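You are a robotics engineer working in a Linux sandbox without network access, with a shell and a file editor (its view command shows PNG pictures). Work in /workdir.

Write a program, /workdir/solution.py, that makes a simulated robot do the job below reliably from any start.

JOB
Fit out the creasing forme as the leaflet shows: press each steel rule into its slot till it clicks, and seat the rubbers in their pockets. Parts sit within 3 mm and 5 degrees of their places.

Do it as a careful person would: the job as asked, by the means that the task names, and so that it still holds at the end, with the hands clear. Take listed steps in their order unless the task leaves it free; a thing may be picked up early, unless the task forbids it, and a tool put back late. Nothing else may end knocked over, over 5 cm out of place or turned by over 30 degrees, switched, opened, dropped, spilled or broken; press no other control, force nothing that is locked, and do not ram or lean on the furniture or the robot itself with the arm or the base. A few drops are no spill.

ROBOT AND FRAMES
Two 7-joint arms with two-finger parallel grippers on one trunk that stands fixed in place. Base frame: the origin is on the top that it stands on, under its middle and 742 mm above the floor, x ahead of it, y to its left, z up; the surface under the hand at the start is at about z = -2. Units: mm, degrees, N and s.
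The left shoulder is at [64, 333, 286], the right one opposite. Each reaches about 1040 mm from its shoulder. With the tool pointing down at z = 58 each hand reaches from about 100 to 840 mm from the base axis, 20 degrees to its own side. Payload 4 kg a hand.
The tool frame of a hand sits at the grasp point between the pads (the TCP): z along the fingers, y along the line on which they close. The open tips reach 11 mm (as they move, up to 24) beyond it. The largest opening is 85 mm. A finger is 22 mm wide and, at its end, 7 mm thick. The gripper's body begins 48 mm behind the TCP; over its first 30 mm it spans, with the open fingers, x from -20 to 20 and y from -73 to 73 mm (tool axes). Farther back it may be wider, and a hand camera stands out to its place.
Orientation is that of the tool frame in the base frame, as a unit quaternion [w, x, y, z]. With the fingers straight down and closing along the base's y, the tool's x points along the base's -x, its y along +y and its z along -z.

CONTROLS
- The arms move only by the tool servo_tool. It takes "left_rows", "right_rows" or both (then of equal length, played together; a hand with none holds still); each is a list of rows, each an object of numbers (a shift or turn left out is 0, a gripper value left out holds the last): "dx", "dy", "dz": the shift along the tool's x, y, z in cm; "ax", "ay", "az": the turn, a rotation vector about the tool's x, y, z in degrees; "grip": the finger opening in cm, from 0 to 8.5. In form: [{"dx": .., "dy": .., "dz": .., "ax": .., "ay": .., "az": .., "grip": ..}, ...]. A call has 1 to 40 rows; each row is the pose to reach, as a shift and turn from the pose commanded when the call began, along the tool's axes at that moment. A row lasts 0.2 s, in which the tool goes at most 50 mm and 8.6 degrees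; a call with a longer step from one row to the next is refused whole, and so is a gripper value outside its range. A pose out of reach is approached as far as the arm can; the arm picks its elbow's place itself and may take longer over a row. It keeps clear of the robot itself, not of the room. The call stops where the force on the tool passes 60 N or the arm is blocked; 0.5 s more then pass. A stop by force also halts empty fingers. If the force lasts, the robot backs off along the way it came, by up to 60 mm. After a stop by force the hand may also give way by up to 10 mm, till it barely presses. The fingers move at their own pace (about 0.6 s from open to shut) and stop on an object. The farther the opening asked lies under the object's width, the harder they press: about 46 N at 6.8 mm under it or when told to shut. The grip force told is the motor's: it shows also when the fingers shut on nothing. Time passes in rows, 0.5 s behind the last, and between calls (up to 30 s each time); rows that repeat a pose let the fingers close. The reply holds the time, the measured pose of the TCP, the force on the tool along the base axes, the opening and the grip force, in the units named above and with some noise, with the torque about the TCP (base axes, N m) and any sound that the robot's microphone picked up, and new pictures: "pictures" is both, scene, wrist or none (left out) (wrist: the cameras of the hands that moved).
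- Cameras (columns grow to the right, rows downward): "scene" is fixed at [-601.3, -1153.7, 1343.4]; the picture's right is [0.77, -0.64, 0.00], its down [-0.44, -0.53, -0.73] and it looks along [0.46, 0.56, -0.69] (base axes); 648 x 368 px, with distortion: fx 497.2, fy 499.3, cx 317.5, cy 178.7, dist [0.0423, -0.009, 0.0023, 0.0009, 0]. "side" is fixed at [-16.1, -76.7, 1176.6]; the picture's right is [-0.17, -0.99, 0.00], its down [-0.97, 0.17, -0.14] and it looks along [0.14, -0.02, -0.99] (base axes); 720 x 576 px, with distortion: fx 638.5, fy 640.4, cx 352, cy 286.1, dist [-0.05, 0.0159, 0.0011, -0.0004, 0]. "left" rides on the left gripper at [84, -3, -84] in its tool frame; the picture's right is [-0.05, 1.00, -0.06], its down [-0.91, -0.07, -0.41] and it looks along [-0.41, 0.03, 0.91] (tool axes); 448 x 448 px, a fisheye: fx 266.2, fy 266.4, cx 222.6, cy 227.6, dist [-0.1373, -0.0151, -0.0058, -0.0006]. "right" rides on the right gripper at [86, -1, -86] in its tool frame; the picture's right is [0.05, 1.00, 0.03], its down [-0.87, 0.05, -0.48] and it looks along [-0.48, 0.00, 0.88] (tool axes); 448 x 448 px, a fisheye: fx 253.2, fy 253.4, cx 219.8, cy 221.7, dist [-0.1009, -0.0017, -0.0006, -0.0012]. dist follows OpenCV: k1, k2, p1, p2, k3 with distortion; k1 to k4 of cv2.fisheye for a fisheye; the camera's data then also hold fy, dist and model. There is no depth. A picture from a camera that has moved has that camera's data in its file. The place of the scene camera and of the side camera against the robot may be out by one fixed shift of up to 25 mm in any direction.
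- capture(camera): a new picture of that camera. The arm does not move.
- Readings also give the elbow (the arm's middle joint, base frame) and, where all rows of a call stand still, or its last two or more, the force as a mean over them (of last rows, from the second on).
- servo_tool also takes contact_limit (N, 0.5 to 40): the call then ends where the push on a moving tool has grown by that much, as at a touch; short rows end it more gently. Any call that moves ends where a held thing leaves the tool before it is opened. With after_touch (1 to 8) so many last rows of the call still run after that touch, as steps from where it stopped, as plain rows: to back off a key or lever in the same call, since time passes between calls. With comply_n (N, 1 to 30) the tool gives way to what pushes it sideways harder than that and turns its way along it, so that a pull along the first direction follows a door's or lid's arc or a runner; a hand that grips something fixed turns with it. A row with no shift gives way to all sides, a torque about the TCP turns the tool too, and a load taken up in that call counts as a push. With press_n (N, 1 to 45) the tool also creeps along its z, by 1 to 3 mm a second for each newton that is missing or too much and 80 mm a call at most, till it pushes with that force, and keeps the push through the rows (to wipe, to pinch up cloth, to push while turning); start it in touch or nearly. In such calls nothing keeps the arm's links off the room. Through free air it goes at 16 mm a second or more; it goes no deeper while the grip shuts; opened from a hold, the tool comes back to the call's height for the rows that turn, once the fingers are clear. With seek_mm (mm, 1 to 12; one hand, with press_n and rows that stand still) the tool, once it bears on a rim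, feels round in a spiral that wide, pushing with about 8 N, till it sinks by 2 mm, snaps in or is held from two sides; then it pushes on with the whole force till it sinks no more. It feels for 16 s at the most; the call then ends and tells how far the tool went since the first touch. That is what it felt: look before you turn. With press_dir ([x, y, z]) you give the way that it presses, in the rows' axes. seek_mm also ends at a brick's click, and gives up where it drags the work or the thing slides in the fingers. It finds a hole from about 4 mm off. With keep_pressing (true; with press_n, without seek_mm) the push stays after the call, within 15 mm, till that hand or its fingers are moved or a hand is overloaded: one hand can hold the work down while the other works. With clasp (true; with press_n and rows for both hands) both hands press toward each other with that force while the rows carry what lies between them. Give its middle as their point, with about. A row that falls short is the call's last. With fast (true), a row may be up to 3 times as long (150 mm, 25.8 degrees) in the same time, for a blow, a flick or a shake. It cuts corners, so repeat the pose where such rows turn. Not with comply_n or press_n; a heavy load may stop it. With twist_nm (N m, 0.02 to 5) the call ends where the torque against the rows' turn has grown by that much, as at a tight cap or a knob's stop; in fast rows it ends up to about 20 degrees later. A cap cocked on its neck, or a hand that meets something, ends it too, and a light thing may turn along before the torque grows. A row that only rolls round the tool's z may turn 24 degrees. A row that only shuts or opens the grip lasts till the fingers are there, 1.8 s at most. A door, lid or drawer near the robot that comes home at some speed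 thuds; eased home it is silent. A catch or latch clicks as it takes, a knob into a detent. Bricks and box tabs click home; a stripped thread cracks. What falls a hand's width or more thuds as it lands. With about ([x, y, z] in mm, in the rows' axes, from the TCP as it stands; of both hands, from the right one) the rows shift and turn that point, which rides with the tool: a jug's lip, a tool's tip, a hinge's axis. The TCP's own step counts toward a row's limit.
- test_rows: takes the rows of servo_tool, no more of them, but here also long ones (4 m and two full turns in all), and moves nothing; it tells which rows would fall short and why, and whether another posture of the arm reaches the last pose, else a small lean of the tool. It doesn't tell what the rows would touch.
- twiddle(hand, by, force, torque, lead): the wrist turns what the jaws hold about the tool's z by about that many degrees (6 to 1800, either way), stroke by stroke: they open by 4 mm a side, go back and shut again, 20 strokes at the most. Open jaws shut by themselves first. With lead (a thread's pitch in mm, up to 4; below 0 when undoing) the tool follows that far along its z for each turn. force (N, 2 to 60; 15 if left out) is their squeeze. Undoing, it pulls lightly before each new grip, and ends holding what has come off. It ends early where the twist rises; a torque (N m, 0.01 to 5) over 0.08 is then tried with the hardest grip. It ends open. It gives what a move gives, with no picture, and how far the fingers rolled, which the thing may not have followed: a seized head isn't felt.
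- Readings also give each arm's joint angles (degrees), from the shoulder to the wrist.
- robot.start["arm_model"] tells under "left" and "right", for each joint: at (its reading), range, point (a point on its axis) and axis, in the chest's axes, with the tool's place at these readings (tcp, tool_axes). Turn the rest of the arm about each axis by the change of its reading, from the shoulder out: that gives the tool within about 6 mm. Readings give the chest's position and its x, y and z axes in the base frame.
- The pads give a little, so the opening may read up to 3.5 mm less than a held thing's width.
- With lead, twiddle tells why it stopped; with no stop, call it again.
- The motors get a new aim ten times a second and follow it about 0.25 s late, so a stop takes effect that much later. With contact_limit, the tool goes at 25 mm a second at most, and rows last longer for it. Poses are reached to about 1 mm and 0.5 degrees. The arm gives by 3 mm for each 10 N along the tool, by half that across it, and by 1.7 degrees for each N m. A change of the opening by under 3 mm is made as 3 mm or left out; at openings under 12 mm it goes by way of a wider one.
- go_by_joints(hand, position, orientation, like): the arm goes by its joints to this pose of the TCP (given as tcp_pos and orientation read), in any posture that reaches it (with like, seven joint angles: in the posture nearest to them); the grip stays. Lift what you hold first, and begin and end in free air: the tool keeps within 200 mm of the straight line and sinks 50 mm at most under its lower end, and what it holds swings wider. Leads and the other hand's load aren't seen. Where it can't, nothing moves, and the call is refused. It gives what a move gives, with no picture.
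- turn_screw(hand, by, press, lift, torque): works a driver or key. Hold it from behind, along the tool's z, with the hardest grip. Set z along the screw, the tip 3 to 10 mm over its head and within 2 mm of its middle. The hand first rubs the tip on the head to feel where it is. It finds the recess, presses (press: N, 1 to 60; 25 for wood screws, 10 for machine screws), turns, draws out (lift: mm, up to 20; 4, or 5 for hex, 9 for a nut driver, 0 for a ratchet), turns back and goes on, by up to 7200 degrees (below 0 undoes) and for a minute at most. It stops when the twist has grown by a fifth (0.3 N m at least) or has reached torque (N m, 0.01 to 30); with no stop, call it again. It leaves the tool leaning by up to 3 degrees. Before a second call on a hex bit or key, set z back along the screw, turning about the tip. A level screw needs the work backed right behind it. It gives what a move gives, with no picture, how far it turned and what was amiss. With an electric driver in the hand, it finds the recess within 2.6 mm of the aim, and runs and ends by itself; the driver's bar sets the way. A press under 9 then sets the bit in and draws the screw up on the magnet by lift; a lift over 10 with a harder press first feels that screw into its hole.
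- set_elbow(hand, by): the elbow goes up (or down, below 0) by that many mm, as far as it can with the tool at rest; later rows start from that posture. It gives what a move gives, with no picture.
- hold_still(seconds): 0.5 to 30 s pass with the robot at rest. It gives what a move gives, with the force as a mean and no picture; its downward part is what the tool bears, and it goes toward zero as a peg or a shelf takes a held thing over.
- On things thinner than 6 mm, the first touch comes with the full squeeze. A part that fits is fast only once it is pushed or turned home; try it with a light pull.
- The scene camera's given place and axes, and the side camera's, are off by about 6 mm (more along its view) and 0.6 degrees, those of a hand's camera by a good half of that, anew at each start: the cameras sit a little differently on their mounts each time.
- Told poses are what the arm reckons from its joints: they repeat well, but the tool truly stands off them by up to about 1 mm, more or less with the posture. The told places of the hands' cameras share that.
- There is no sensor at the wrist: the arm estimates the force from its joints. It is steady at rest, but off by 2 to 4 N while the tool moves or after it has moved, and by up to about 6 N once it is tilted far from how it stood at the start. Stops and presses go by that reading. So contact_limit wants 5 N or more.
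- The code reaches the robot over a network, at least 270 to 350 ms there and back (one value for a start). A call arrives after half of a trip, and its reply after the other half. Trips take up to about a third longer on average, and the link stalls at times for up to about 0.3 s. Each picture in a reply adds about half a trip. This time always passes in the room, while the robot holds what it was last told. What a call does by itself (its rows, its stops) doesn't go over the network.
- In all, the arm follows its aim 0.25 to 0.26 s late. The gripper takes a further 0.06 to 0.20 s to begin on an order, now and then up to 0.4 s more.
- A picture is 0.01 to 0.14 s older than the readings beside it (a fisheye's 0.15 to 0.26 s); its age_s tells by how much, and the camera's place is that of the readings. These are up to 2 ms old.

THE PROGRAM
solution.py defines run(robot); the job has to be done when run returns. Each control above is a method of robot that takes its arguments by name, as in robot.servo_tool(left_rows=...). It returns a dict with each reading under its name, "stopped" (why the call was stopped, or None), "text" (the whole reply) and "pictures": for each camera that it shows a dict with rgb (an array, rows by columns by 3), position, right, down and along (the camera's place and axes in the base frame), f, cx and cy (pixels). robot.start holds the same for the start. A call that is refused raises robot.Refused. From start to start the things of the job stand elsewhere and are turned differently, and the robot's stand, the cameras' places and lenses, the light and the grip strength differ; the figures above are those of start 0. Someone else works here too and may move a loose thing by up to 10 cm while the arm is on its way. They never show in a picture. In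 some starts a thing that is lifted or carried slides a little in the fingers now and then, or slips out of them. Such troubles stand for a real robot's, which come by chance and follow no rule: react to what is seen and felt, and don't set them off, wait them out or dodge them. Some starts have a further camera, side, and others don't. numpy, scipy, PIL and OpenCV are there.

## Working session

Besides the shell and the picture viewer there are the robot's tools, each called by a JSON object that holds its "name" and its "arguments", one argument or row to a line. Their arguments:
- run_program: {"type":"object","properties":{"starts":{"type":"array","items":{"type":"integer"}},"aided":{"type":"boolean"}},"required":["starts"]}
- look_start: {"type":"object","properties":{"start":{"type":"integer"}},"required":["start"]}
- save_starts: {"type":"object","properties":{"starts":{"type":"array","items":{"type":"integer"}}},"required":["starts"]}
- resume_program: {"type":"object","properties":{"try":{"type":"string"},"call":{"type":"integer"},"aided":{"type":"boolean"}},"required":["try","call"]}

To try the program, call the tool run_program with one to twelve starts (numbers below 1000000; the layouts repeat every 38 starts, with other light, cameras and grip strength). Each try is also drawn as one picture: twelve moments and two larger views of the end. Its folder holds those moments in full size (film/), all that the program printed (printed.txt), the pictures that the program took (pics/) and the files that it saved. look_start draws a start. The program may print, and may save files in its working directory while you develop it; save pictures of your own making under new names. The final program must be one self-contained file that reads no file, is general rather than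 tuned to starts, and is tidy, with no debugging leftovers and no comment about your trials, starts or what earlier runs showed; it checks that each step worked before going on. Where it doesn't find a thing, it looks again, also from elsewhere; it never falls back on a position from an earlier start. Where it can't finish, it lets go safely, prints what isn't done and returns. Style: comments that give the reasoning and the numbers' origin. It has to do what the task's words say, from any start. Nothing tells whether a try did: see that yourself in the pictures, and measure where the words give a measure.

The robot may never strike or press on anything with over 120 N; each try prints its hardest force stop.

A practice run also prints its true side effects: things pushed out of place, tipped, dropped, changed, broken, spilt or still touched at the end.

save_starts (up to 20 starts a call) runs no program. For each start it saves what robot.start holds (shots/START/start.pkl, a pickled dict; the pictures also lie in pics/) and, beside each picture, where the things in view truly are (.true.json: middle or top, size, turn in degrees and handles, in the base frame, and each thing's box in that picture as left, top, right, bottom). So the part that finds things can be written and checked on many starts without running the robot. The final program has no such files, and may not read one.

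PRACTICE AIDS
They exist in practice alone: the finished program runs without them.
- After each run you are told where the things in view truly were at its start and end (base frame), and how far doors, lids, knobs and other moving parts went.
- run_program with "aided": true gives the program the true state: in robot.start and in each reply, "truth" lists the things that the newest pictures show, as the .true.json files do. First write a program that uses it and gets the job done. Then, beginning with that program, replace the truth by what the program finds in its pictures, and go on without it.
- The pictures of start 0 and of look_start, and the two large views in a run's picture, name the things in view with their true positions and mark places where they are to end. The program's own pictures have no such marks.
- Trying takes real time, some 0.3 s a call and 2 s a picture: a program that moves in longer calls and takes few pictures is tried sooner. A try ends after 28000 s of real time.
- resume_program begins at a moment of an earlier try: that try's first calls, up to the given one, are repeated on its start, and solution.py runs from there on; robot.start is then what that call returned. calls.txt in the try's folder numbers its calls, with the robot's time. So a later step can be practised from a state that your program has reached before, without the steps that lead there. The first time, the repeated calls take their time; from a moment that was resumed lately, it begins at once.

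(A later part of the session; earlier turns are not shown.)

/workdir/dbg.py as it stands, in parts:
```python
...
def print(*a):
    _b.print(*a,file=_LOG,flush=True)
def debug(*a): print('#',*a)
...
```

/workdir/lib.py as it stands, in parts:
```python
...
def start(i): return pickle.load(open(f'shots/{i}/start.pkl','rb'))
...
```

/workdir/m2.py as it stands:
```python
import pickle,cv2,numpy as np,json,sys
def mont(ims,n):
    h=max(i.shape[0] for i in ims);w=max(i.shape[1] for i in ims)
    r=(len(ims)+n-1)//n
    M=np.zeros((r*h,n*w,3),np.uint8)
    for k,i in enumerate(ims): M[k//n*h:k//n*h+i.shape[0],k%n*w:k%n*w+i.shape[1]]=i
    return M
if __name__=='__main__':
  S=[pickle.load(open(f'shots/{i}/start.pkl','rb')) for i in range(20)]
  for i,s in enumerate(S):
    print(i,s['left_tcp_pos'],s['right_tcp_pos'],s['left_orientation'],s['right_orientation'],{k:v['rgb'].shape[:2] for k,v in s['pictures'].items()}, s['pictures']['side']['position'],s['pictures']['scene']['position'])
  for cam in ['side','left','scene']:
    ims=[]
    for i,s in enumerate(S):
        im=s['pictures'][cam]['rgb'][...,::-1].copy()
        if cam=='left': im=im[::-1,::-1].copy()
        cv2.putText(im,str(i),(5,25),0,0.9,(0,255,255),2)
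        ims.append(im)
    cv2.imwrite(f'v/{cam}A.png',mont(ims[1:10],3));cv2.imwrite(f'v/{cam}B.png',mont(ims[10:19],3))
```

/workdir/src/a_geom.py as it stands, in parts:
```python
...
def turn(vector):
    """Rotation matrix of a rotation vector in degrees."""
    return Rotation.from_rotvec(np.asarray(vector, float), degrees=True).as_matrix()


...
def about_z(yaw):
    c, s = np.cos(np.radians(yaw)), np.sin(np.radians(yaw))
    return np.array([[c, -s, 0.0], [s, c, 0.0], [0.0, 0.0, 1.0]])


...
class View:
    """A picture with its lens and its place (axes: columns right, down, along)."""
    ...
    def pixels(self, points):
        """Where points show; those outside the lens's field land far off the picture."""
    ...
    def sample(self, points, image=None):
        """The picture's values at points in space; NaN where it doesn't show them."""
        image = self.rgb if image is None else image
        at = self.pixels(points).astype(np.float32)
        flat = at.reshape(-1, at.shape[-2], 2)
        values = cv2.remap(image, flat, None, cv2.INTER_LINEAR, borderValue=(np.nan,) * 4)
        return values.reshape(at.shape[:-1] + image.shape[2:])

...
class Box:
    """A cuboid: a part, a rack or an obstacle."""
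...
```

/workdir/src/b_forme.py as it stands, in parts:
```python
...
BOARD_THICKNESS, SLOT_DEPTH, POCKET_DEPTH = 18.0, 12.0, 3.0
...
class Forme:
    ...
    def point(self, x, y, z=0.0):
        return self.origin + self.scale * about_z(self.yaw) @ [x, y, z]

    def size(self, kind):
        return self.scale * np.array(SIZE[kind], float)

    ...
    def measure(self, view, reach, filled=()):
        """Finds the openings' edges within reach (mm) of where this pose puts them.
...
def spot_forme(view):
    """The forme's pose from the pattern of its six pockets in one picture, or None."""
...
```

```bash
cd /workdir && cat src/d_kin.py && cat src/e_arm.py
```

```text
# ---------------------------------------------------------------- the arms

# Link lengths and joint ranges as robot.start["arm_model"] gives them. The right arm is the
# mirror image of the left, so one set of formulae serves both.
SHOULDER = np.array([60.0, 330.0, 285.5])
UPPER_ARM, FOREARM, WRIST_TO_TCP = 420.8, 314.3, 309.4
SHOULDER_OFFSET, ELBOW_OFFSET = 11.8, -12.8
JOINT_MAX = np.array([175.0, 126, 175, 145, 175, 117, 175])
JOINT_MIN = np.array([-175.0, -126, -175, 2, -175, -117, -175])
MIRROR = {"left": np.eye(3), "right": np.diag([1.0, -1.0, 1.0])}
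OTHER = {"left": "right", "right": "left"}
FINGERS_DOWN = np.diag([1.0, -1.0, -1.0])


def tool_axes(yaw, pitch=0.0, roll=0.0):
    """Fingers down with the camera's side facing yaw; pitch leans the wrist away from it."""
    return about_z(yaw) @ FINGERS_DOWN @ turn([roll, 0, 0]) @ turn([0, pitch, 0])


def tip_reach(opening):
    """How far the tips lie beyond the TCP: a 57 mm swing link gives the stated 24 and 11 mm."""
    return 57 * np.sqrt(1 - (opening / 114 - 0.103) ** 2) - 32.7


def joint_turns(axis, angles):
    """Rotation matrices about y (1) or z (2) for an array of angles."""
    i, j = (axis + 1) % 3, (axis + 2) % 3
    out = np.zeros(np.shape(angles) + (3, 3))
    out[..., axis, axis] = 1
    out[..., i, i] = out[..., j, j] = np.cos(np.radians(angles))
    out[..., j, i] = np.sin(np.radians(angles))
    out[..., i, j] = -out[..., j, i]
    return out


def forward(side, joints):
    """Elbow, wrist, TCP and tool axes for rows of joint angles."""
    q = np.moveaxis(np.asarray(joints, float), -1, 0)
    upper = joint_turns(2, -q[0]) @ joint_turns(1, q[1])
    fore = upper @ joint_turns(2, q[2]) @ joint_turns(1, q[3])
    tool = fore @ joint_turns(2, q[4]) @ joint_turns(1, q[5]) @ joint_turns(2, q[6] + 180)
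    elbow = SHOULDER + upper @ [0, SHOULDER_OFFSET, UPPER_ARM]
    wrist = elbow + fore @ [0, ELBOW_OFFSET, FOREARM]
    tcp = wrist + WRIST_TO_TCP * tool[..., 2]
    mirror = MIRROR[side]
    return elbow @ mirror, wrist @ mirror, tcp @ mirror, mirror @ tool @ mirror


def aim(frames, direction, sign):
    """The turns about z and then y that bring the z of frames onto a direction."""
    x, y, z = np.einsum("nij,ni->jn", frames, direction)
    swing = np.degrees(np.arctan2(sign * y, sign * x))
    bend = sign * np.degrees(np.arctan2(np.hypot(x, y), z))
    return swing, bend, frames @ joint_turns(2, swing) @ joint_turns(1, bend)


# Every posture is an elbow swivel (0 is straight up) with a choice of shoulder and wrist side.
SWIVEL, SHOULDER_SIDE, WRIST_SIDE = np.array(list(itertools.product(
    (-65, -50, -35, -22, -10, 10, 22, 35, 50, 65), (1, -1), (1, -1))), float).T


def postures(side, position, axes):
    """Joint angles for a tool pose, one row for each posture; ranges aren't checked here."""
    mirror = MIRROR[side]
    tool = np.broadcast_to(mirror @ axes @ mirror, (len(SWIVEL), 3, 3))
    goal = (position - WRIST_TO_TCP * axes[:, 2]) @ mirror - SHOULDER
    swivel = np.radians(SWIVEL)[:, None]
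    span = np.broadcast_to(goal, (len(SWIVEL), 3))
    for _ in range(3):  # The links' small sideways offsets are taken up by iteration.
        length = norm(span)[:, None]
        way = span / length
        across = np.cross(UP, way)
        across /= norm(across)[:, None] + 1e-9
        cos = np.clip((UPPER_ARM ** 2 + length ** 2 - FOREARM ** 2) / (2 * UPPER_ARM * length), -1, 1)
        out = np.cos(swivel) * np.cross(way, across) + np.sin(swivel) * across
        elbow = UPPER_ARM * (cos * way + np.sqrt(1 - cos ** 2) * out)
        q1, q2, upper = aim(np.broadcast_to(np.eye(3), tool.shape), elbow, SHOULDER_SIDE)
        q3, q4, fore = aim(upper, span - elbow, 1)
        span = goal - SHOULDER_OFFSET * upper[..., 1] - ELBOW_OFFSET * fore[..., 1]
    q5, q6, hand = aim(fore, tool[..., 2], WRIST_SIDE)
    q7 = aim(hand, tool[..., 0], -1)[0]
    return np.stack([-q1, q2, q3, q4, q5, q6, q7], -1)


def joint_room(joints):
    """Degrees left to each joint's nearer end; a nearly straight elbow counts as at its end."""
    return np.minimum(JOINT_MAX - joints, joints - JOINT_MIN - [0, 0, 0, 12, 0, 0, 0])


# The robot's fixed parts, measured in its pictures: both arm columns with their shoulders and
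# foot plates, and the camera mast's foot, bracket and pole.
FIXTURES = [Rod([0, 0, -40], [0, 0, 30], 57), Box([-5, 0, 80], np.eye(3), [170, 56, 70]),
            Rod([5, 0, 110], [-175, 0, 950], 22)]
for column_y in (330, -330):
    FIXTURES += [Rod([60, column_y, -40], [60, column_y, 200], 47),
                 Box([60, column_y, -10], np.eye(3), [100, 100, 24])]
SHOULDERS = {side: Rod((SHOULDER - 35 * UP) @ mirror, SHOULDER @ mirror, 66)
             for side, mirror in MIRROR.items()}


def finger_balls(opening):
    """Balls (x, y, z, radius in the tool frame) that fill out the ends of both fingers."""
    half, tip = opening / 2, tip_reach(opening)
    balls = [(x, half + 3.5, tip - 3, 3.5) for x in (-8.5, -3, 3, 8.5)]
    balls += [(x, half + 7, tip - back, 7) for x in (-4.5, 4.5) for back in (14, 24, 34)]
    return np.array([(x, sign * y, z, r) for x, y, z, r in balls for sign in (1, -1)])


def hand_balls(opening):
    """The same for finger links, palm, wrist and the two cameras on it."""
    half, tip = opening / 2, tip_reach(opening)
    pairs = [(0, half + 7, tip - 28, 12), (0, half + 20, tip - 55, 18), (0, 44 + half / 4, -57, 18),
             (0, 47, -85, 18), (0, 18, -68, 20), (55, 22, -160, 24)]
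    balls = [(x, sign * y, z, r) for x, y, z, r in pairs for sign in (1, -1)]
    balls += [(0, 0, -112, 42), (0, 0, -155, 46), (0, 0, -205, 45), (0, 0, -260, 48),
              (0, 0, -WRIST_TO_TCP, 56), (90, 0, -96, 26), (58, 0, -108, 16)]
    return np.array(balls)


def clearance(balls, position, axes, obstacles):
    """Least distance from balls that ride on a tool pose (or rows of poses) to obstacles."""
    centres = np.asarray(position)[..., None, :] + balls[:, :3] @ np.swapaxes(axes, -1, -2)
    return np.min([(thing.distance(centres) - balls[:, 3]).min(-1) for thing in obstacles], 0)


class Trouble(Exception):
    """A step didn't work out."""


class Arm:
    """One arm with its hand and camera. Its owner supplies the room's obstacles."""

    def __init__(self, robot, side, cell):
        self.robot, self.side, self.cell = robot, side, cell
        self.mount = np.zeros(6)
        self.forme = None  # the forme as this arm reckons it, once its camera is calibrated
        self.aim = None
        self.parked = False
        self.note(robot.start)

    def note(self, reply):
        """Takes in the readings. The aim is kept only while the tool really stands there."""
        w, x, y, z = reply[self.side + "_orientation"]
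        self.position = np.array(reply[self.side + "_tcp_pos"])
        self.axes = Rotation.from_quat([x, y, z, w]).as_matrix()
        self.joints = np.array(reply[self.side + "_joint angles"])
        self.opening = max(reply[self.side + "_finger_gap"], 0.0)
        self.force = np.array(reply[self.side + "_ft_force"])
        if self.aim is None or reply["stopped"] or not self.is_at(*self.aim, 1.0, 0.5):
            self.aim = self.position, self.axes
        debug_reply(self, reply)
        return reply

    def is_at(self, position, axes, mm, degrees):
        return norm(self.position - position) < mm and norm(turn_of(self.axes.T @ axes)) < degrees

    def play(self, rows, **options):
        return self.note(self.robot.servo_tool(**{self.side + "_rows": rows}, **options))

    def move(self, position, axes=None, step=20.0, **options):
        """Goes straight to a pose, by step mm in each row."""
        start, start_axes = self.aim
        axes = start_axes if axes is None else axes
        shift, swing = (position - start) @ start_axes, turn_of(start_axes.T @ axes)
        count = int(np.clip(np.ceil(max(norm(shift) / step, norm(swing) / 6)), 1, 40))
        whole = np.r_[shift / 10, swing]
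        rows = [dict(zip(("dx", "dy", "dz", "ax", "ay", "az"), (whole * k / count).tolist()))
                for k in range(1, count + 1)]
        self.aim, self.parked = (np.array(position, float), axes), False
        return self.play(rows, **options)

    def settle(self, position, axes, step=20.0, **options):
        """Goes straight to a pose and makes sure of it: falling short isn't told as a stop."""
        for _ in range(3):
            if self.move(position, axes, step, **options)["stopped"]:
                raise Trouble("the hand met something on its way")
            if self.is_at(position, axes, 1.0, 0.5):
                return
        if not self.is_at(position, axes, 2.0, 1.2):
            raise Trouble("the arm falls short of a pose")

    def grip(self, opening):
        self.play([{"grip": float(np.clip(opening / 10, 0, 8.5))}] * 2)

    def press(self, force, rows=5, **options):
        """Pushes straight down with a force, however the tool leans."""
        self.aim = None
        return self.play([{}] * rows, press_n=force, press_dir=(-self.axes[2]).tolist(), **options)

    def look(self):
        picture = self.robot.capture(camera=self.side)["pictures"][self.side]
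        debug_picture(self, picture)
        return View(picture).correct(self.mount)

    def body(self):
        """This arm as an obstacle to the other one, or to a line of sight."""
        elbow, wrist, tcp, _ = forward(self.side, self.joints)
        return [SHOULDERS[self.side], Rod(SHOULDER @ MIRROR[self.side], elbow, 55),
                Rod(elbow, wrist, 55), Rod(wrist, tcp + 0.25 * (wrist - tcp), 105)]

    def room_around(self, joints, balls, room):
        """Least distance of this arm, at rows of joint angles, from the robot and the room."""
        elbow, wrist, tcp, axes = forward(self.side, joints)
        foreign = room + self.cell.arms[OTHER[self.side]].body()
        hand = clearance(balls, tcp, axes, foreign + FIXTURES + [SHOULDERS[self.side]])
        shoulder = SHOULDER @ MIRROR[self.side]
        links = np.stack([shoulder + t * (elbow - shoulder) for t in (0.4, 0.6, 0.8, 1.0)]
                         + [elbow + t * (wrist - elbow) for t in (0.25, 0.5, 0.75)])
        arm = np.min([thing.distance(links) for thing in foreign + FIXTURES[:3]], (0, 1)) - 65
        return np.minimum(hand, arm)

    def posture_for(self, positions, axes, opening):
        """The easiest posture that serves all positions: (cost, joints at the first) or None."""
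        joints = np.array([postures(self.side, position, axes) for position in positions])
        slack = joint_room(joints).min(0)
        usable = (slack.min(1) > 2) & (np.ptp(joints, axis=0).max(1) < 75)
        if not usable.any():
            return None
        joints, slack = joints[:, usable], slack[usable]
        free = self.room_around(joints, hand_balls(opening), self.cell.tall_things()).min(0)
        cost = (np.maximum(0, 1 - slack / [25, 15, 25, 10, 25, 15, 25]) ** 2).sum(1) * 3
        cost += 6 * np.maximum(0, 1 - free / 35) ** 2 + (SWIVEL[usable] / 70) ** 2
        # A straight shoulder or wrist makes the joints spin for a small move of the tool.
        cost += np.maximum(0, 1 - abs(joints[..., [1, 5]]).min(0) / 18).sum(1) * 2
        cost += abs(joints[0] - self.joints)[:, :6].max(1) / 300 + abs(joints[0, :, 2]) / 300
        cost[free < 4] = np.inf
        best = cost.argmin()
        return (cost[best], joints[0, best]) if np.isfinite(cost[best]) else None

    def route(self, goal):
        """Joint angles to pass through so that hand and load stay clear of everything."""
        tip = tip_reach(self.opening)
        balls = np.vstack([hand_balls(self.opening), [(x, 0, tip + 4, 18) for x in (-35, 0, 35)]])
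        room = self.cell.tall_things() + [self.cell.low_things()]

        def free(corners):
            path = np.vstack([np.linspace(a, b, int(abs(b - a).max() / 3) + 2)
                              for a, b in zip(corners, corners[1:])])
            return self.room_around(path, balls, room).min()

        def raised(joints, share):
            """Part of the way to an upright upper arm with the hand hanging high."""
            high = joints * [1, 0, 1, 0, 1, 0, 1] + [0, 0, 0, 80, 0, 95 * np.sign(joints[5]), 0]
            return joints + share * (high - joints)
        wanted = min(20, self.room_around(np.array([self.joints, goal]), balls, room).min() - 3)
        chance = np.random.default_rng(0)
        for scatter in [0] + [25] * 12:
            for first, second in sorted(itertools.product((0, 0.25, 0.5, 1), repeat=2), key=sum):
                detour = chance.normal(0, scatter, (2, 7))
                vias = np.array([raised(self.joints, first), raised(goal, second)]) + detour
                corners = [self.joints, *np.clip(vias, JOINT_MIN, JOINT_MAX), goal]
                if free(corners) >= wanted:
                    debug("route", first, second, scatter, wanted)
                    return corners
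        raise Trouble("no clear way for the arm")

    def travel(self, goal):
        """Goes to a posture by the joints, in legs on which the tool keeps near a straight line."""
        corners = self.route(goal)
        self.parked = False
        for start, end in zip(corners, corners[1:]):
            if abs(end - start).max() > 1:
                self.leg(start, end)

    def leg(self, start, end):
        _, _, path, axes = forward(self.side, np.linspace(start, end, 13))
        off_line = Rod(path[0], path[-1] + 1e-3, 0).distance(path).max()
        if off_line > 90 or path[:, 2].min() < min(path[0, 2], path[-1, 2]) - 30:
            self.leg(start, (start + end) / 2)
            self.leg((start + end) / 2, end)
            return
        x, y, z, w = Rotation.from_matrix(axes[-1]).as_quat().tolist()
        reply = self.robot.go_by_joints(hand=self.side, position=path[-1].tolist(),
                                        orientation=[w, x, y, z], like=end.tolist())
        self.aim = path[-1], axes[-1]
        if self.note(reply)["stopped"] or not self.is_at(path[-1], axes[-1], 8, 4):
            raise Trouble("the arm was stopped on its way")
        if abs(self.joints - end).max() > 25: debug("OTHER POSTURE", end, self.joints)
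```

```bash
cd /workdir && cat dbg.py && cat e5.py && cat lib.py && cat m6.py && ls runs && nproc && free -g
```

```text
import pickle as _pk, time as _time, inspect as _insp
np.set_printoptions(precision=2,suppress=True,linewidth=200)
_PICS=[];_TRUTH=[None]
import builtins as _b,os as _os
_LOG=None if _os.environ.get('OFFLINE') else open('log.txt','w')
def print(*a):
    _b.print(*a,file=_LOG,flush=True)
def debug(*a): print('#',*a)
def _who(): return '<'.join(f.function for f in _insp.stack(0)[2:7] if f.function not in('note','play','look','<module>','run'))
def debug_reply(arm,r):
    if r.get('truth'): _TRUTH[0]=r['truth']
    print(' ',r['clock'],arm.side[0],_who(),arm.position,'y%.1f t%.0f'%(yaw_of(arm.axes[:,0]),np.degrees(np.arccos(min(1,-arm.axes[2,2])))),'g',arm.opening,'F',arm.force,(r['stopped'] or '')[:90],r.get('heard') or '')
def debug_picture(arm,p):
    _PICS.append(dict(side=arm.side,pic=p,mount=arm.mount.copy(),who=_who(),position=arm.position,axes=arm.axes,opening=arm.opening,forme=None if arm.forme is None else arm.forme.pose));print('  picture',len(_PICS)-1,_who())
def debug_dump(**k): _pk.dump(dict(pics=_PICS,**k),open('log.pkl','wb'))
SURVEY = [(360, 380), (130, 150), (470, 60)]
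class Cell:
    def __init__(self, robot):
        self.robot=robot
        self.arms={side:Arm(robot,side,self) for side in MIRROR}
        self.forme=None
    def tall_things(self):
        if self.forme is None: return [Box([1000,0,0],np.eye(3),[1400,3000,560])]
        f=self.forme;ax=about_z(f.yaw)@turn([0,30,0])
        return [Box(f.point(140,0,-18)+ax@[40,0,175],ax,[80,700,350]),Box([0,0,-50],np.eye(3),[4000,4000,150])]
    def low_things(self): return Box([0,0,-50],np.eye(3),[4000,4000,180])
    def park(self,arm):
        if not arm.parked:
            m=MIRROR[arm.side]
            arm.travel(arm.posture_for([np.array([110,730,430])@m],tool_axes(83*m[1,1]),85)[1]);arm.parked=True
    def look_at(self,arm,point,distance,yaws=range(0,360,45),pitches=(15,30,45,0,-15)):
        best=None
        for pitch in pitches:
            for yaw in yaws:
                axes=tool_axes(yaw,pitch);p=point-axes@(np.array([84,0,-84])+distance*np.array([-.26,0,.966]))
                r=arm.posture_for([p],axes,85)
                if r is None: continue
                c=r[0]+abs(pitch-pitches[0])/15+abs(r[1][6]-arm.joints[6])/400
                if best is None or c<best[0]: best=c,r[1]
        if best is None: print('no view',point);return None
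        arm.travel(best[1]);return arm.look()
def run(robot):
    c=Cell(robot)
    try:
        for arm in c.arms.values(): arm.move(np.r_[arm.position[:2],400],step=40)
        views=[View(p) for p in robot.start['pictures'].values()]
        for arm in c.arms.values():
            c.park(c.arms[OTHER[arm.side]])
            mine=[View(robot.start['pictures'][arm.side])]+[c.look_at(arm,np.r_[p,0]@MIRROR[arm.side],450) for p in SURVEY]
            mine=[v for v in mine if v]
            if c.forme is None:
                c.forme=max([(len(f.measure(v,1.5)[0]),k,f) for k,v in enumerate(mine) for f in [spot_forme(v)] if f])[2]
            f=c.forme;out=yaw_of(f.origin-SHOULDER@MIRROR[arm.side])
            for (x,y),d,yaw,pitch in [((0,60),230,-110,0),((0,-60),200,0,0),((0,0),260,0,35),((0,0),200,110,0)]:
                v=c.look_at(arm,f.point(x,y),d,[out+yaw+k for k in (0,-20,20)],[pitch,pitch+15,pitch-15,pitch-50])
                if v: mine.append(v)
            arm.mount,arm.forme=calibrate(mine,f,8);print(arm.forme.pose)
            arm.grip(0)
            ax=tool_axes(out+90);p=arm.forme.point(-85,60)
            r=arm.posture_for([p+90*UP,p+24*UP],ax,0)
            if r is None: p=arm.forme.point(90,-40);r=arm.posture_for([p+90*UP,p+24*UP],ax,0)
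            arm.travel(r[1]);arm.move(p+34*UP,ax);arm.move(p+14*UP,step=1,contact_limit=6)
            z=arm.position[2]-24;print('TOUCH',z-p[2]);arm.move(p+100*UP);arm.grip(85)
            arm.mount,arm.forme=calibrate(mine,Forme(np.r_[arm.forme.pose[:2],z,arm.forme.pose[3:]]),0.01);print('FORME',arm.forme.pose,arm.forme.scale)
            T=robot.start['truth']
            for name in ('long','medium'):
                P=[t['centre'] for t in T if t['name'].startswith(name)]
                if P and (np.mean(P,0)[1]>0)==(arm.side=='left'): c.look_at(arm,np.mean(P,0),230)
            P=sorted([t['centre'] for t in T if t['name'].startswith('ej')],key=lambda p:norm(p-f.origin))
            for p in P[:3]:
                if (p[1]>0)==(arm.side=='left'): c.look_at(arm,np.array(p),220)
    finally: debug_dump(start=robot.start)

import pickle,cv2,numpy as np,json,sys,glob
from m2 import mont
def project(c,P):
    d=np.asarray(P,float)-np.asarray(c['position'])
    x,y,z=d@np.asarray(c['right']),d@np.asarray(c['down']),d@np.asarray(c['along'])
    k=c['dist']
    if c['model']=='fisheye':
        r=np.hypot(x,y)+1e-9;t=np.arctan2(r,z);t=np.minimum(t,1.25);t2=t*t
        s=t*(1+t2*(k[0]+t2*(k[1]+t2*(k[2]+t2*k[3]))))/r
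        u,v=x*s,y*s
    else:
        a,b=x/z,y/z;r2=a*a+b*b;s=1+r2*(k[0]+r2*(k[1]+r2*k[4]))
        u=a*s+2*k[2]*a*b+k[3]*(r2+2*a*a);v=b*s+k[2]*(r2+2*b*b)+2*k[3]*a*b
    return np.stack([c['cx']+c['f']*u,c['cy']+c['fy']*v],-1)
def ortho(c,x0,x1,y0,y1,z,res):
    xs=np.arange(x1,x0,-res);ys=np.arange(y1,y0,-res)
    X,Y=np.meshgrid(xs,ys,indexing='ij')
    uv=project(c,np.stack([X,Y,np.full_like(X,z,dtype=float)],-1)).astype(np.float32)
    return cv2.remap(c['rgb'][...,::-1].copy(),uv[...,0],uv[...,1],cv2.INTER_CUBIC)
def start(i): return pickle.load(open(f'shots/{i}/start.pkl','rb'))
def truth(i):
    T={}
    for f in glob.glob(f'shots/{i}/pics/*.true.json'):
        for t in json.load(open(f))['things']: T[(t['name'],tuple(t['centre']))]=t
    return list(T.values())
def pic(p):
    c=json.load(open(p[:-4]+'.json'));c['rgb']=cv2.imread(p)[...,::-1].copy()
    for k in ['position','right','down','along','dist']: c[k]=np.array(c[k])
    return c
exec(open('src/a_geom.py').read())
from lib import start,pickle,mont
mount=np.array([3.58,-1.25,-2.93,-0.13,0.42,-0.31])
V=[View(r['pictures'][h]).correct(mount) for t,h,r in pickle.load(open('runs/008_start1/log.pkl','rb')) if h in r['pictures']]
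V4=[View(r['pictures'][h]).correct(mount) for t,h,r in pickle.load(open('runs/004_start1/log.pkl','rb')) if h in r['pictures']]
def plane(v,o,a,b,ra,rb,res,g=20):
    A,B=np.meshgrid(np.arange(*ra,res),np.arange(*rb,res)[::-1])
    im=np.nan_to_num(v.sample(o+A[...,None]*a+B[...,None]*b))[...,::-1].astype(np.uint8).copy()
    for x in range(ra[0],ra[1],g):
        for y in range(rb[0],rb[1],g):
            cv2.circle(im,(int((x-ra[0])/res),int((rb[1]-y)/res)-1),1,(0,255,255) if x and y else (255,0,255),-1)
            if y==rb[0] and x%(2*g)==0: cv2.putText(im,str(x),(int((x-ra[0])/res)-8,im.shape[0]-3),0,.35,(255,255,255))
            if x==ra[0] and y%(2*g)==0: cv2.putText(im,str(y),(0,int((rb[1]-y)/res)+4),0,.35,(255,255,255))
    return im
if __name__=='__main__':
  s=.952
  R=about_z(-6)*s;a=plane(V4[7],np.array([332.8,325,7.3]),R[:,0],R[:,1],(-100,100),(-100,100),0.36,10)
  R=about_z(74)*s;b=plane(V[15],np.array([355.5,-166,7.3]),R[:,0],R[:,1],(-130,70),(-100,100),0.36,10)
  R=about_z(-4.81)*s;c=plane(V4[0],np.array([358,58.67,9.2]),R[:,0],R[:,1],(-200,200),(-200,200),0.72)
  S=start(15);d=plane(View(S['pictures']['scene']),np.zeros(3),np.eye(3)[0],UP,(-250,250),(-50,450),0.9,25)
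  S=start(10);e=plane(View(S['pictures']['scene']),np.zeros(3),np.eye(3)[0],UP,(-250,250),(-50,450),0.9,25)
  f=plane(V[13],np.zeros(3),np.eye(3)[0],np.eye(3)[1],(-250,250),(-250,250),0.9,25)
  cv2.imwrite('v/a.png',mont([a,b,c,d,e,f],3))
004_start1
005_start1
006_start1
007_start1
008_start1
009_start2
009_start4
010_start10
010_start19
010_start20
010_start23
010_start26
010_start5
2
               total        used        free      shared  buff/cache   available
Mem:               3           0           3           0           0           3
Swap:              0           0           0
```

```bash
cd /workdir && cat m2.py | head -30; cat > v1.py <<'E'
from lib import *
import sys
ims=[]
for r in sys.argv[1:]:
    L=pickle.load(open(f'runs/{r}/log.pkl','rb'))
    for k,p in enumerate(L['pics']):
        im=p['pic']['rgb'][...,::-1].copy();cv2.putText(im,str(k),(5,20),0,.7,(255,255,255),2);ims.append(cv2.resize(im,(320,320),interpolation=cv2.INTER_AREA))
cv2.imwrite('v/a.png',mont(ims,6))
E
python3 v1.py 009_start4; ls runs/009_start4 runs/009_start4/film | head -40
```

```text
import pickle,cv2,numpy as np,json,sys
def mont(ims,n):
    h=max(i.shape[0] for i in ims);w=max(i.shape[1] for i in ims)
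    r=(len(ims)+n-1)//n
    M=np.zeros((r*h,n*w,3),np.uint8)
    for k,i in enumerate(ims): M[k//n*h:k//n*h+i.shape[0],k%n*w:k%n*w+i.shape[1]]=i
    return M
if __name__=='__main__':
  S=[pickle.load(open(f'shots/{i}/start.pkl','rb')) for i in range(20)]
  for i,s in enumerate(S):
    print(i,s['left_tcp_pos'],s['right_tcp_pos'],s['left_orientation'],s['right_orientation'],{k:v['rgb'].shape[:2] for k,v in s['pictures'].items()}, s['pictures']['side']['position'],s['pictures']['scene']['position'])
  for cam in ['side','left','scene']:
    ims=[]
    for i,s in enumerate(S):
        im=s['pictures'][cam]['rgb'][...,::-1].copy()
        if cam=='left': im=im[::-1,::-1].copy()
        cv2.putText(im,str(i),(5,25),0,0.9,(0,255,255),2)
        ims.append(im)
    cv2.imwrite(f'v/{cam}A.png',mont(ims[1:10],3));cv2.imwrite(f'v/{cam}B.png',mont(ims[10:19],3))
runs/009_start4:
calls.txt
film
film.png
log.pkl
pics
printed.txt
solution.py

runs/009_start4/film:
00_0s.png
01_16s.png
02_31s.png
03_37s.png
04_49s.png
05_60s.png
06_75s.png
07_91s.png
08_110s.png
09_122s.png
10_143s.png
11_156s.png
```

View /workdir/v/a.png

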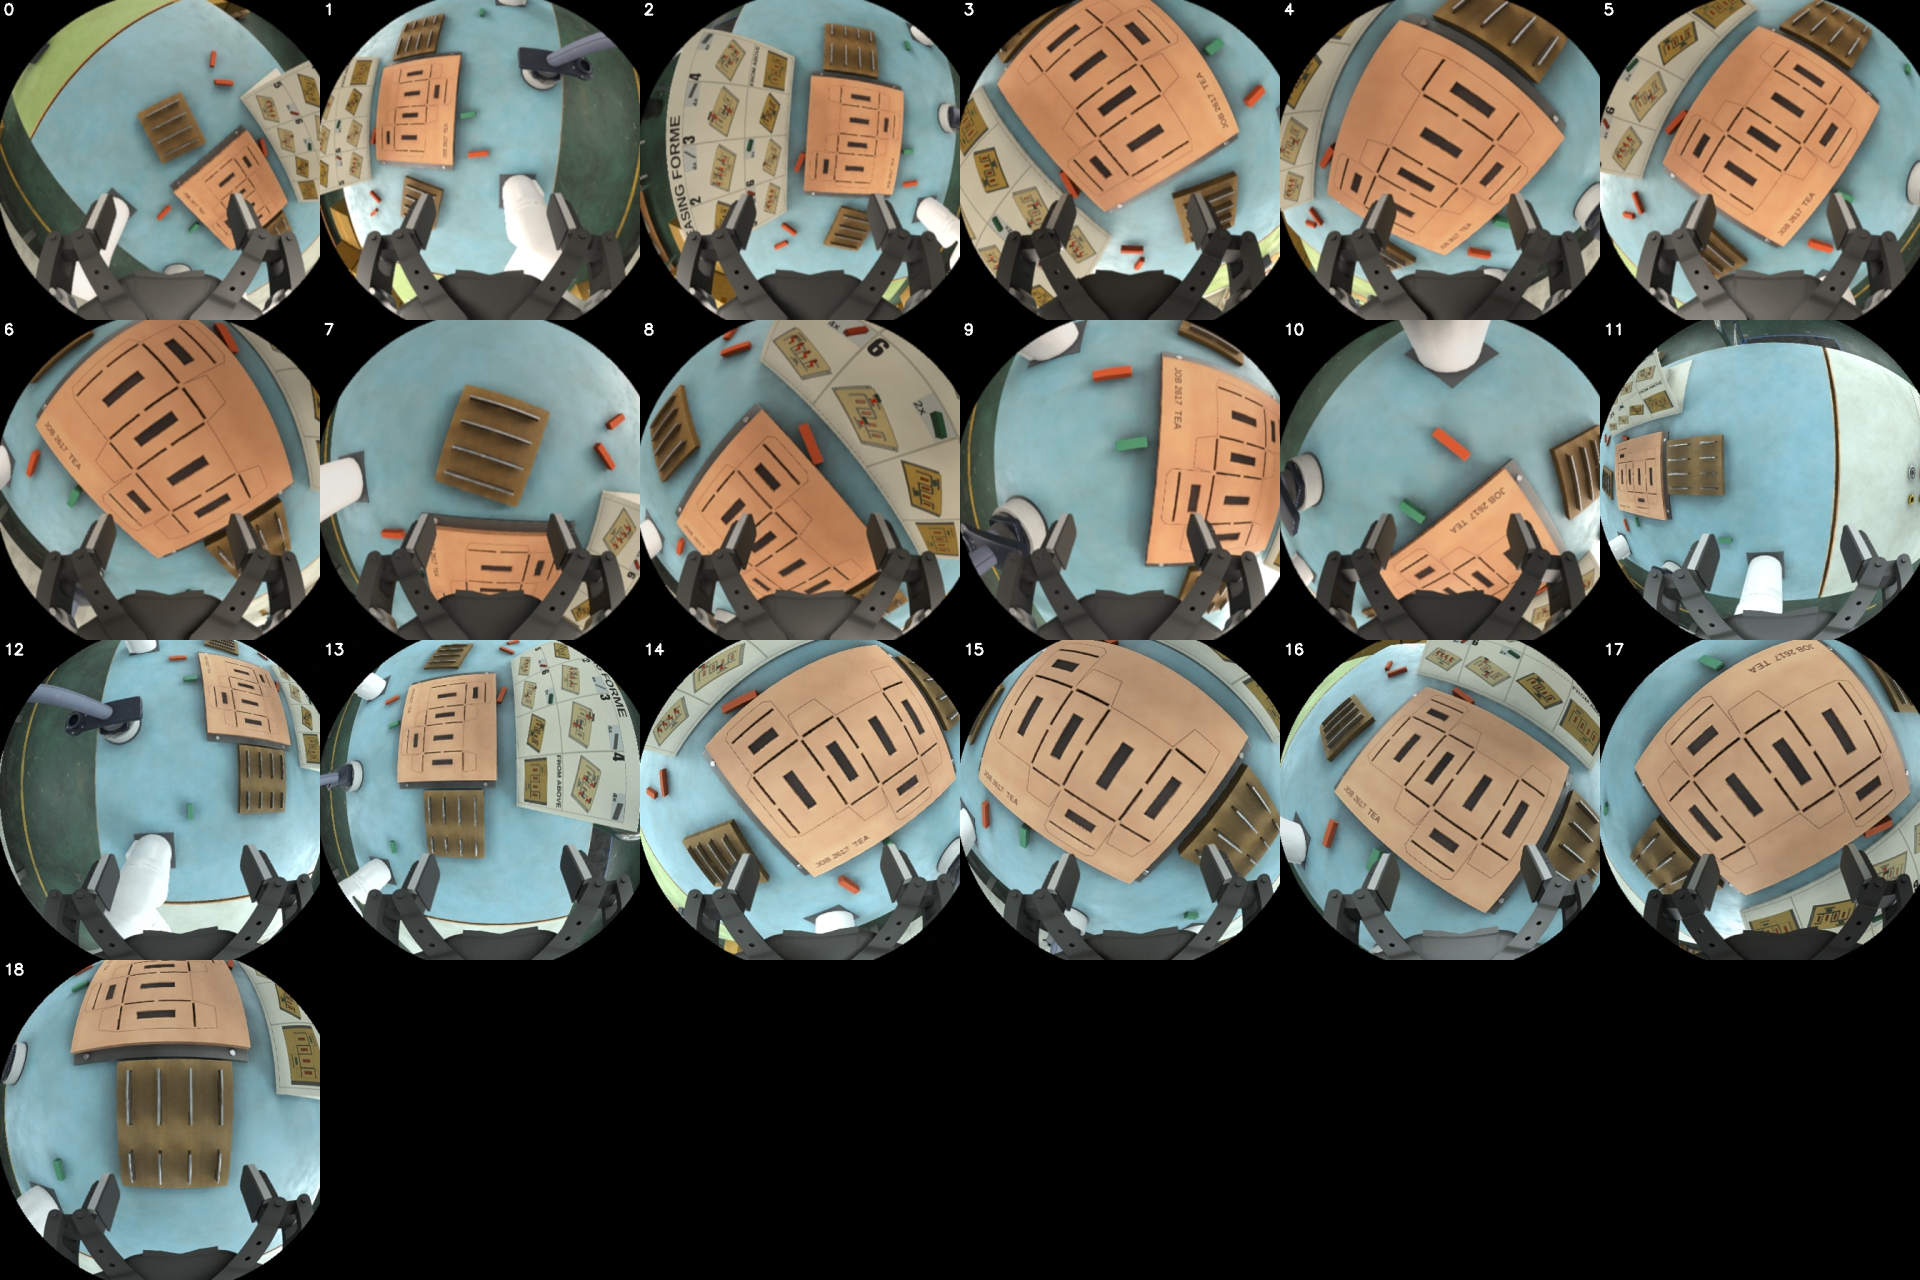

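```bash
cd /workdir && cat > v2.py <<'E'
from lib import *
import sys
ims=[]
for r in ['009_start2','010_start10','010_start5','010_start19','010_start20','010_start23','010_start26']:
    L=pickle.load(open(f'runs/{r}/log.pkl','rb'))
    for k in (0,2,5):
        p=L['pics'][k]
        im=p['pic']['rgb'][...,::-1].copy();cv2.putText(im,r[9:]+':'+str(k),(5,20),0,.7,(255,255,255),2);ims.append(cv2.resize(im,(320,320),interpolation=cv2.INTER_AREA))
cv2.imwrite('v/a.png',mont(ims,6))
E
python3 v2.py
```

```text
(no output)
```

View /workdir/v/a.png

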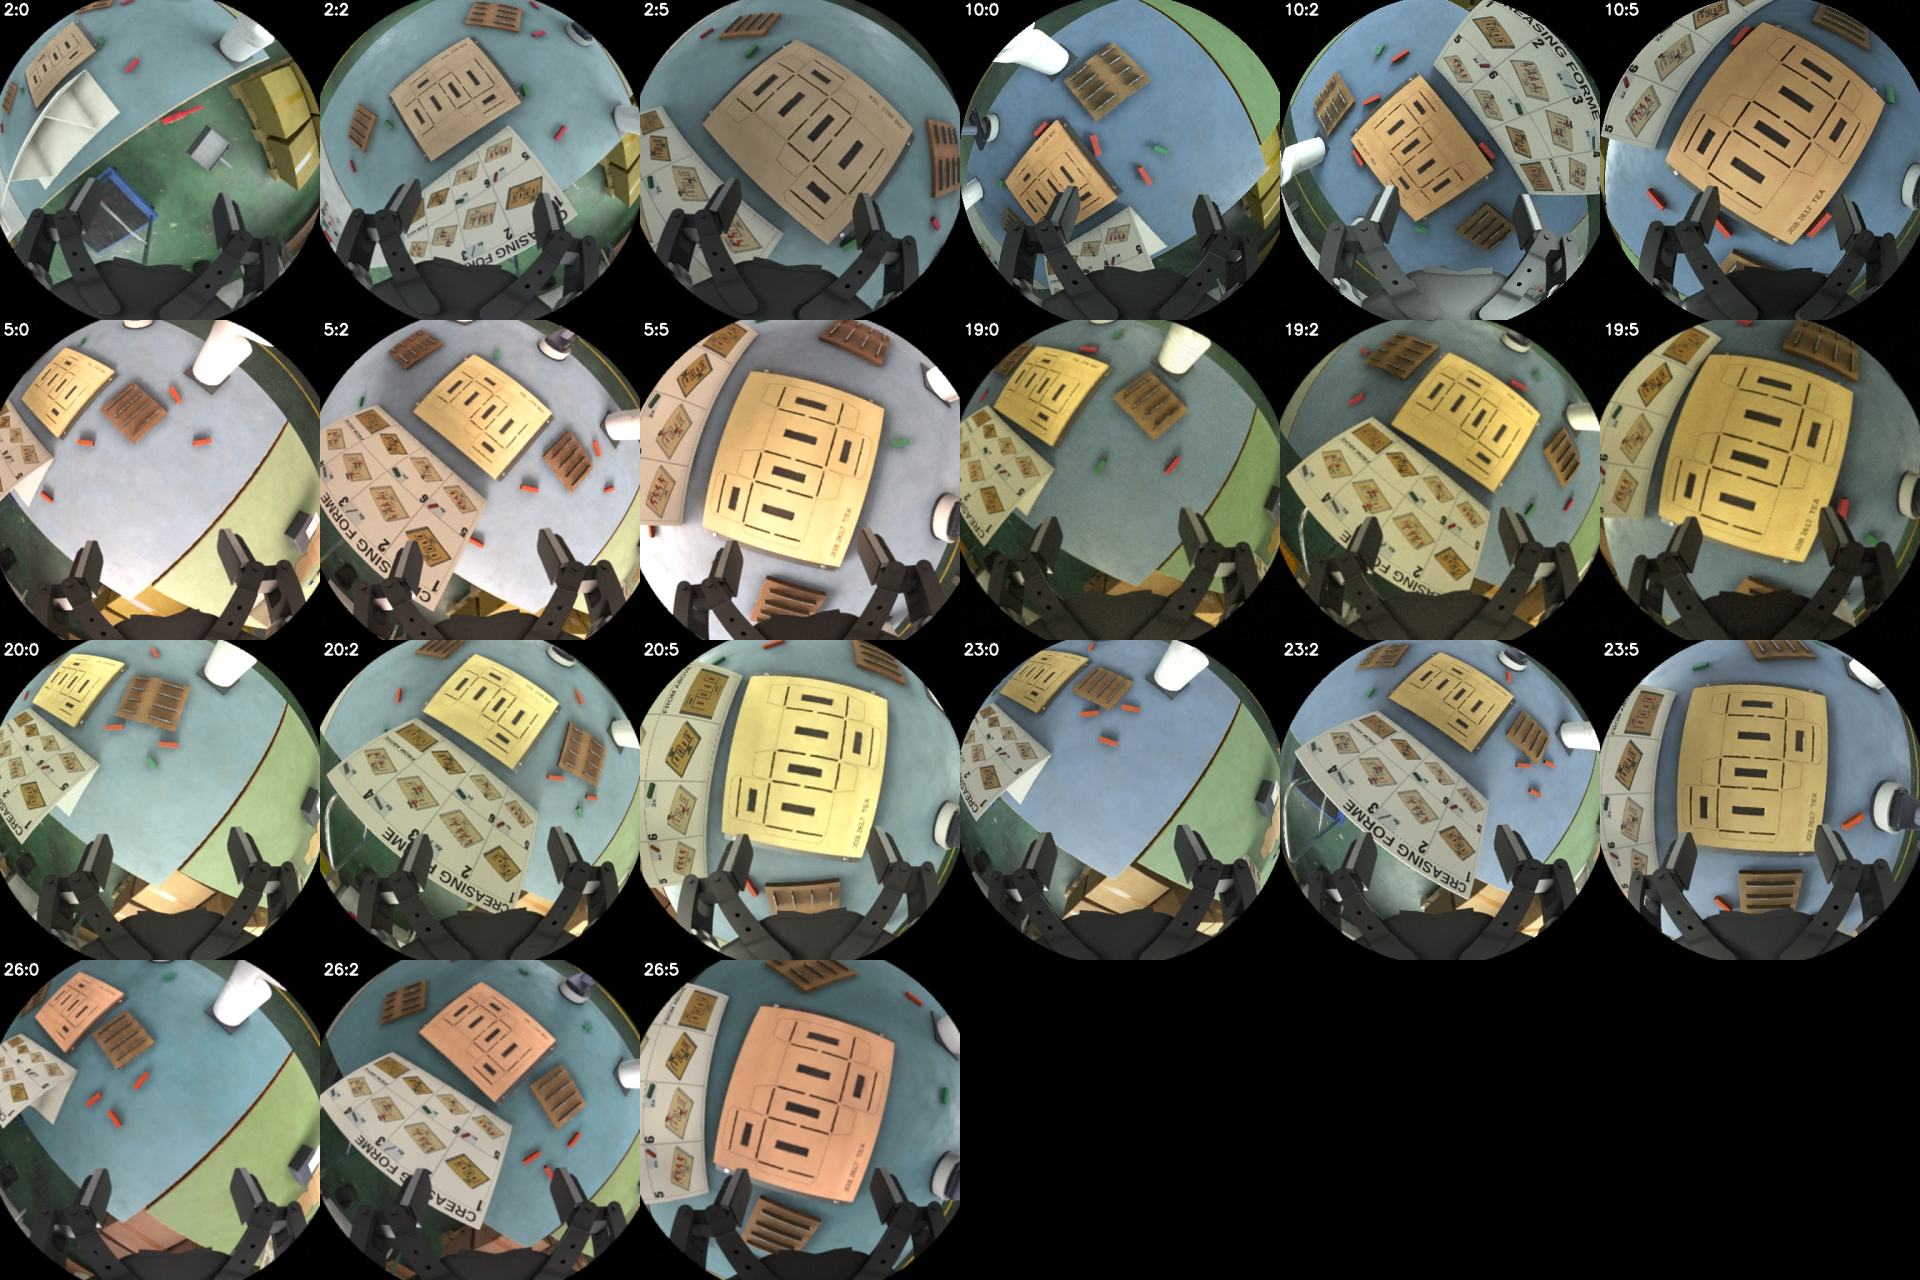

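```bash
cd /workdir && cat > src/c1_leaflet.py <<'E'


# ---------------------------------------------------------------- the leaflet

# The leaflet leans back at 60 degrees behind the forme. At nominal size its face is 446 by 330,
# and its eight tan drawings lie at these places (to the right of its middle, and up the face).
DRAWINGS = np.array([(-160, 222), (-53, 207), (54, 205), (162, 207),
                     (-160, 64), (-53, 64), (55, 78), (162, 73)], float)


def warmth(rgb):
    """Above zero for wood and red rubber, below for the bluish bench, whatever the brightness."""
    return (rgb[..., 0] - rgb[..., 2]) / (rgb[..., 0] + rgb[..., 2] + 12)


def leaflet_points(forme, poses, spots):
    """Spots of the face for rows of poses: foot x, y and yaw in the forme's axes, and scale."""
    x, y, yaw, scale = np.moveaxis(poses, -1, 0)[..., None]
    level = x + 1j * y + scale * np.exp(1j * np.radians(yaw)) * (spots[:, 1] / 2 - 1j * spots[:, 0])
    points = np.stack([level.real, level.imag, scale * spots[:, 1] * np.sin(np.pi / 3)], -1)
    return forme.point(0, 0, -BOARD_THICKNESS) + points @ about_z(forme.yaw).T


def find_leaflet(views, forme):
    """Boxes that fill out the leaflet's stand, or None; the first one is its face."""
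    ring = np.array([(np.cos(a), np.sin(a)) for a in np.arange(6) * np.pi / 3])
    spots = (DRAWINGS[:, None] + np.vstack([ring * [18, 11], ring * [50, 42]])).reshape(-1, 2)
    maps = [(view, cv2.GaussianBlur(warmth(view.rgb), (0, 0), 1.5)) for view in views]

    def drawings_seen(poses):
        """A drawing counts by how much warmer it is than the paper all round it."""
        points, total = leaflet_points(forme, poses, spots), 0
        for view, warm in maps:
            values = view.sample(points, warm).reshape(len(poses), len(DRAWINGS), 2, -1)
            inner, outer = values[:, :, 0], values[:, :, 1]
            contrast = inner.mean(-1) - outer.mean(-1) - outer.std(-1) - inner.std(-1) / 2
            total += np.nan_to_num(contrast).clip(0, 0.3) / 0.15
        return np.sqrt(total).sum(1)
    # A random search that narrows in on its best draws.
    chance = np.random.default_rng(0)
    poses = chance.uniform([120, -170, -22, 0.8], [290, 170, 22, 1.2], (2500, 4))
    for spread in (1, 0.7, 0.5, 0.3, 0.2, 0.1, 0.05):
        best = poses[np.argsort(-drawings_seen(poses))[:15]]
        scatter = spread * chance.normal(0, [12, 12, 3, 0.04], (300, 4))
        poses = np.vstack([best, np.repeat(best, 20, 0) + scatter])
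    debug("leaflet", best[0], drawings_seen(best[:1]))
    if drawings_seen(best[:1])[0] < 6:
        return None
    scale, level = best[0, 3], about_z(forme.yaw + best[0, 2])
    foot, middle = leaflet_points(forme, best[0], np.array([(0, 0), (0, 165)]))
    return [Box(middle + level @ [3, 0, 0], level @ turn([0, 30, 0]), [6, 446 * scale, 330 * scale]),
            Box(foot + level @ [105 * scale, 0, 0], level, [210 * scale, 446 * scale, 8])]
E
cat > off.py <<'E'
import os,glob
os.environ['OFFLINE']='1'
exec(open('src/a_geom.py').read());exec(open('dbg.py').read())
for _f in sorted(glob.glob('src/[b-z]*.py')): exec(compile(open(_f).read(),_f,'exec'))
from lib import start,truth,mont,pickle
import time,sys
def load(r): return pickle.load(open(f'runs/{r}/log.pkl','rb'))
def bgr(a): return np.nan_to_num(a).clip(0,255).astype(np.uint8)[...,::-1].copy()
def label(im,s,c=(0,255,255)): cv2.putText(im,str(s),(3,14),0,.5,c,1);return im
def draw_box(im,v,b,c=(0,255,255),z=1,o=(0,0)):
    for k in range(3):
        for s in itertools.product((-1,1),repeat=2):
            t=np.linspace(-1,1,12);P=np.zeros((12,3));P[:,k]=t;P[:,(k+1)%3]=s[0];P[:,(k+2)%3]=s[1]
            px=v.pixels(b.centre+(P*b.size/2)@b.axes.T);px=px[px[:,0]>-900]
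            if len(px)>1: cv2.polylines(im,[np.int32(((px-o+.5)*z-.5)*16)],False,c,1,cv2.LINE_AA,4)
E
cat > t_leaf.py <<'E'
from off import *
ims=[]
for i in list(range(28))+[38,39,40,42,52,78]:
    S=start(i);V=[View(p) for p in S['pictures'].values()]
    f=max([(len(f.measure(v,1.5)[0]),k,f) for k,v in enumerate(V) for f in [spot_forme(v)] if f],default=[0,0,None])[2]
    if f is None: print(i,'no forme');continue
    t=time.time();L=find_leaflet(V,f);print(i,'%.1f'%(time.time()-t))
    if L:
        b=L[0];A,B=np.meshgrid(np.linspace(-.55,.55,320),np.linspace(.55,-.55,230))
        P=b.centre-A[...,None]*b.axes[:,1]*b.size[1]+B[...,None]*b.axes[:,2]*b.size[2]
        ims.append(label(bgr(View(S['pictures']['side']).sample(P)),i))
cv2.imwrite('v/a.png',mont(ims,6))
E
python3 t_leaf.py | paste - - 
```

```text
# leaflet [175.68  14.62  -1.95   0.98] [8.21]	0 0.1
# leaflet [159.55 -60.5   -5.14   1.02] [12.75]	1 0.1
# leaflet [ 163.73 -113.75    4.14    0.91] [9.68]	2 0.1
# leaflet [172.5   -1.71  -2.01   1.  ] [13.14]	3 0.1
# leaflet [173.45  18.74   0.27   0.99] [13.46]	4 0.1
# leaflet [164.11 -37.91  -0.44   0.97] [10.28]	5 0.1
# leaflet [141.5  -47.64  -2.34   0.98] [10.65]	6 0.1
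# leaflet [177.38  36.86  -1.12   0.95] [11.76]	7 0.1
# leaflet [167.72   1.41  -2.13   1.01] [9.29]	8 0.1
# leaflet [157.34   2.34  -4.14   1.03] [12.14]	9 0.1
# leaflet [149.36 -63.82   1.42   1.04] [9.37]	10 0.1
# leaflet [146.48  34.33   4.03   0.99] [11.2]	11 0.1
# leaflet [160.75 -32.02  -9.69   0.98] [9.41]	12 0.1
# leaflet [161.72  56.64   7.83   0.94] [11.68]	13 0.1
# leaflet [145.57 -17.84   2.28   1.03] [10.32]	14 0.1
# leaflet [141.99  92.78  -5.78   1.03] [10.31]	15 0.1
# leaflet [156.98 -41.09  -1.52   0.91] [9.5]	16 0.1
# leaflet [173.96 101.54  -0.15   0.97] [10.74]	17 0.1
# leaflet [163.43  29.81  -0.17   1.  ] [9.47]	18 0.1
# leaflet [157.11  -0.76  -7.06   0.94] [11.97]	19 0.1
# leaflet [154.42  81.55  -3.99   0.94] [11.06]	20 0.1
# leaflet [168.65  53.91   1.36   1.03] [11.56]	21 0.1
# leaflet [154.57  17.26   5.36   0.96] [11.72]	22 0.1
# leaflet [169.43  69.74  -5.89   0.91] [9.26]	23 0.1
# leaflet [177.15  40.23  -0.06   1.01] [11.]	24 0.1
# leaflet [160.23 -45.16  -6.55   0.99] [12.85]	25 0.1
# leaflet [166.4   20.74  10.44   0.88] [13.13]	26 0.1
# leaflet [153.28  19.99   6.02   0.99] [10.25]	27 0.1
# leaflet [176.45  27.42  -2.77   0.99] [12.57]	38 0.1
# leaflet [159.51 -58.95  -2.63   1.01] [12.67]	39 0.1
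# leaflet [ 163.49 -107.7     4.22    0.92] [11.61]	40 0.1
# leaflet [164.85  14.93  -0.04   1.02] [11.67]	42 0.1
# leaflet [144.77 -22.72   2.21   1.02] [10.93]	52 0.1
# leaflet [ 142.01 -118.15    3.01    0.91] [9.59]	78 0.1
```

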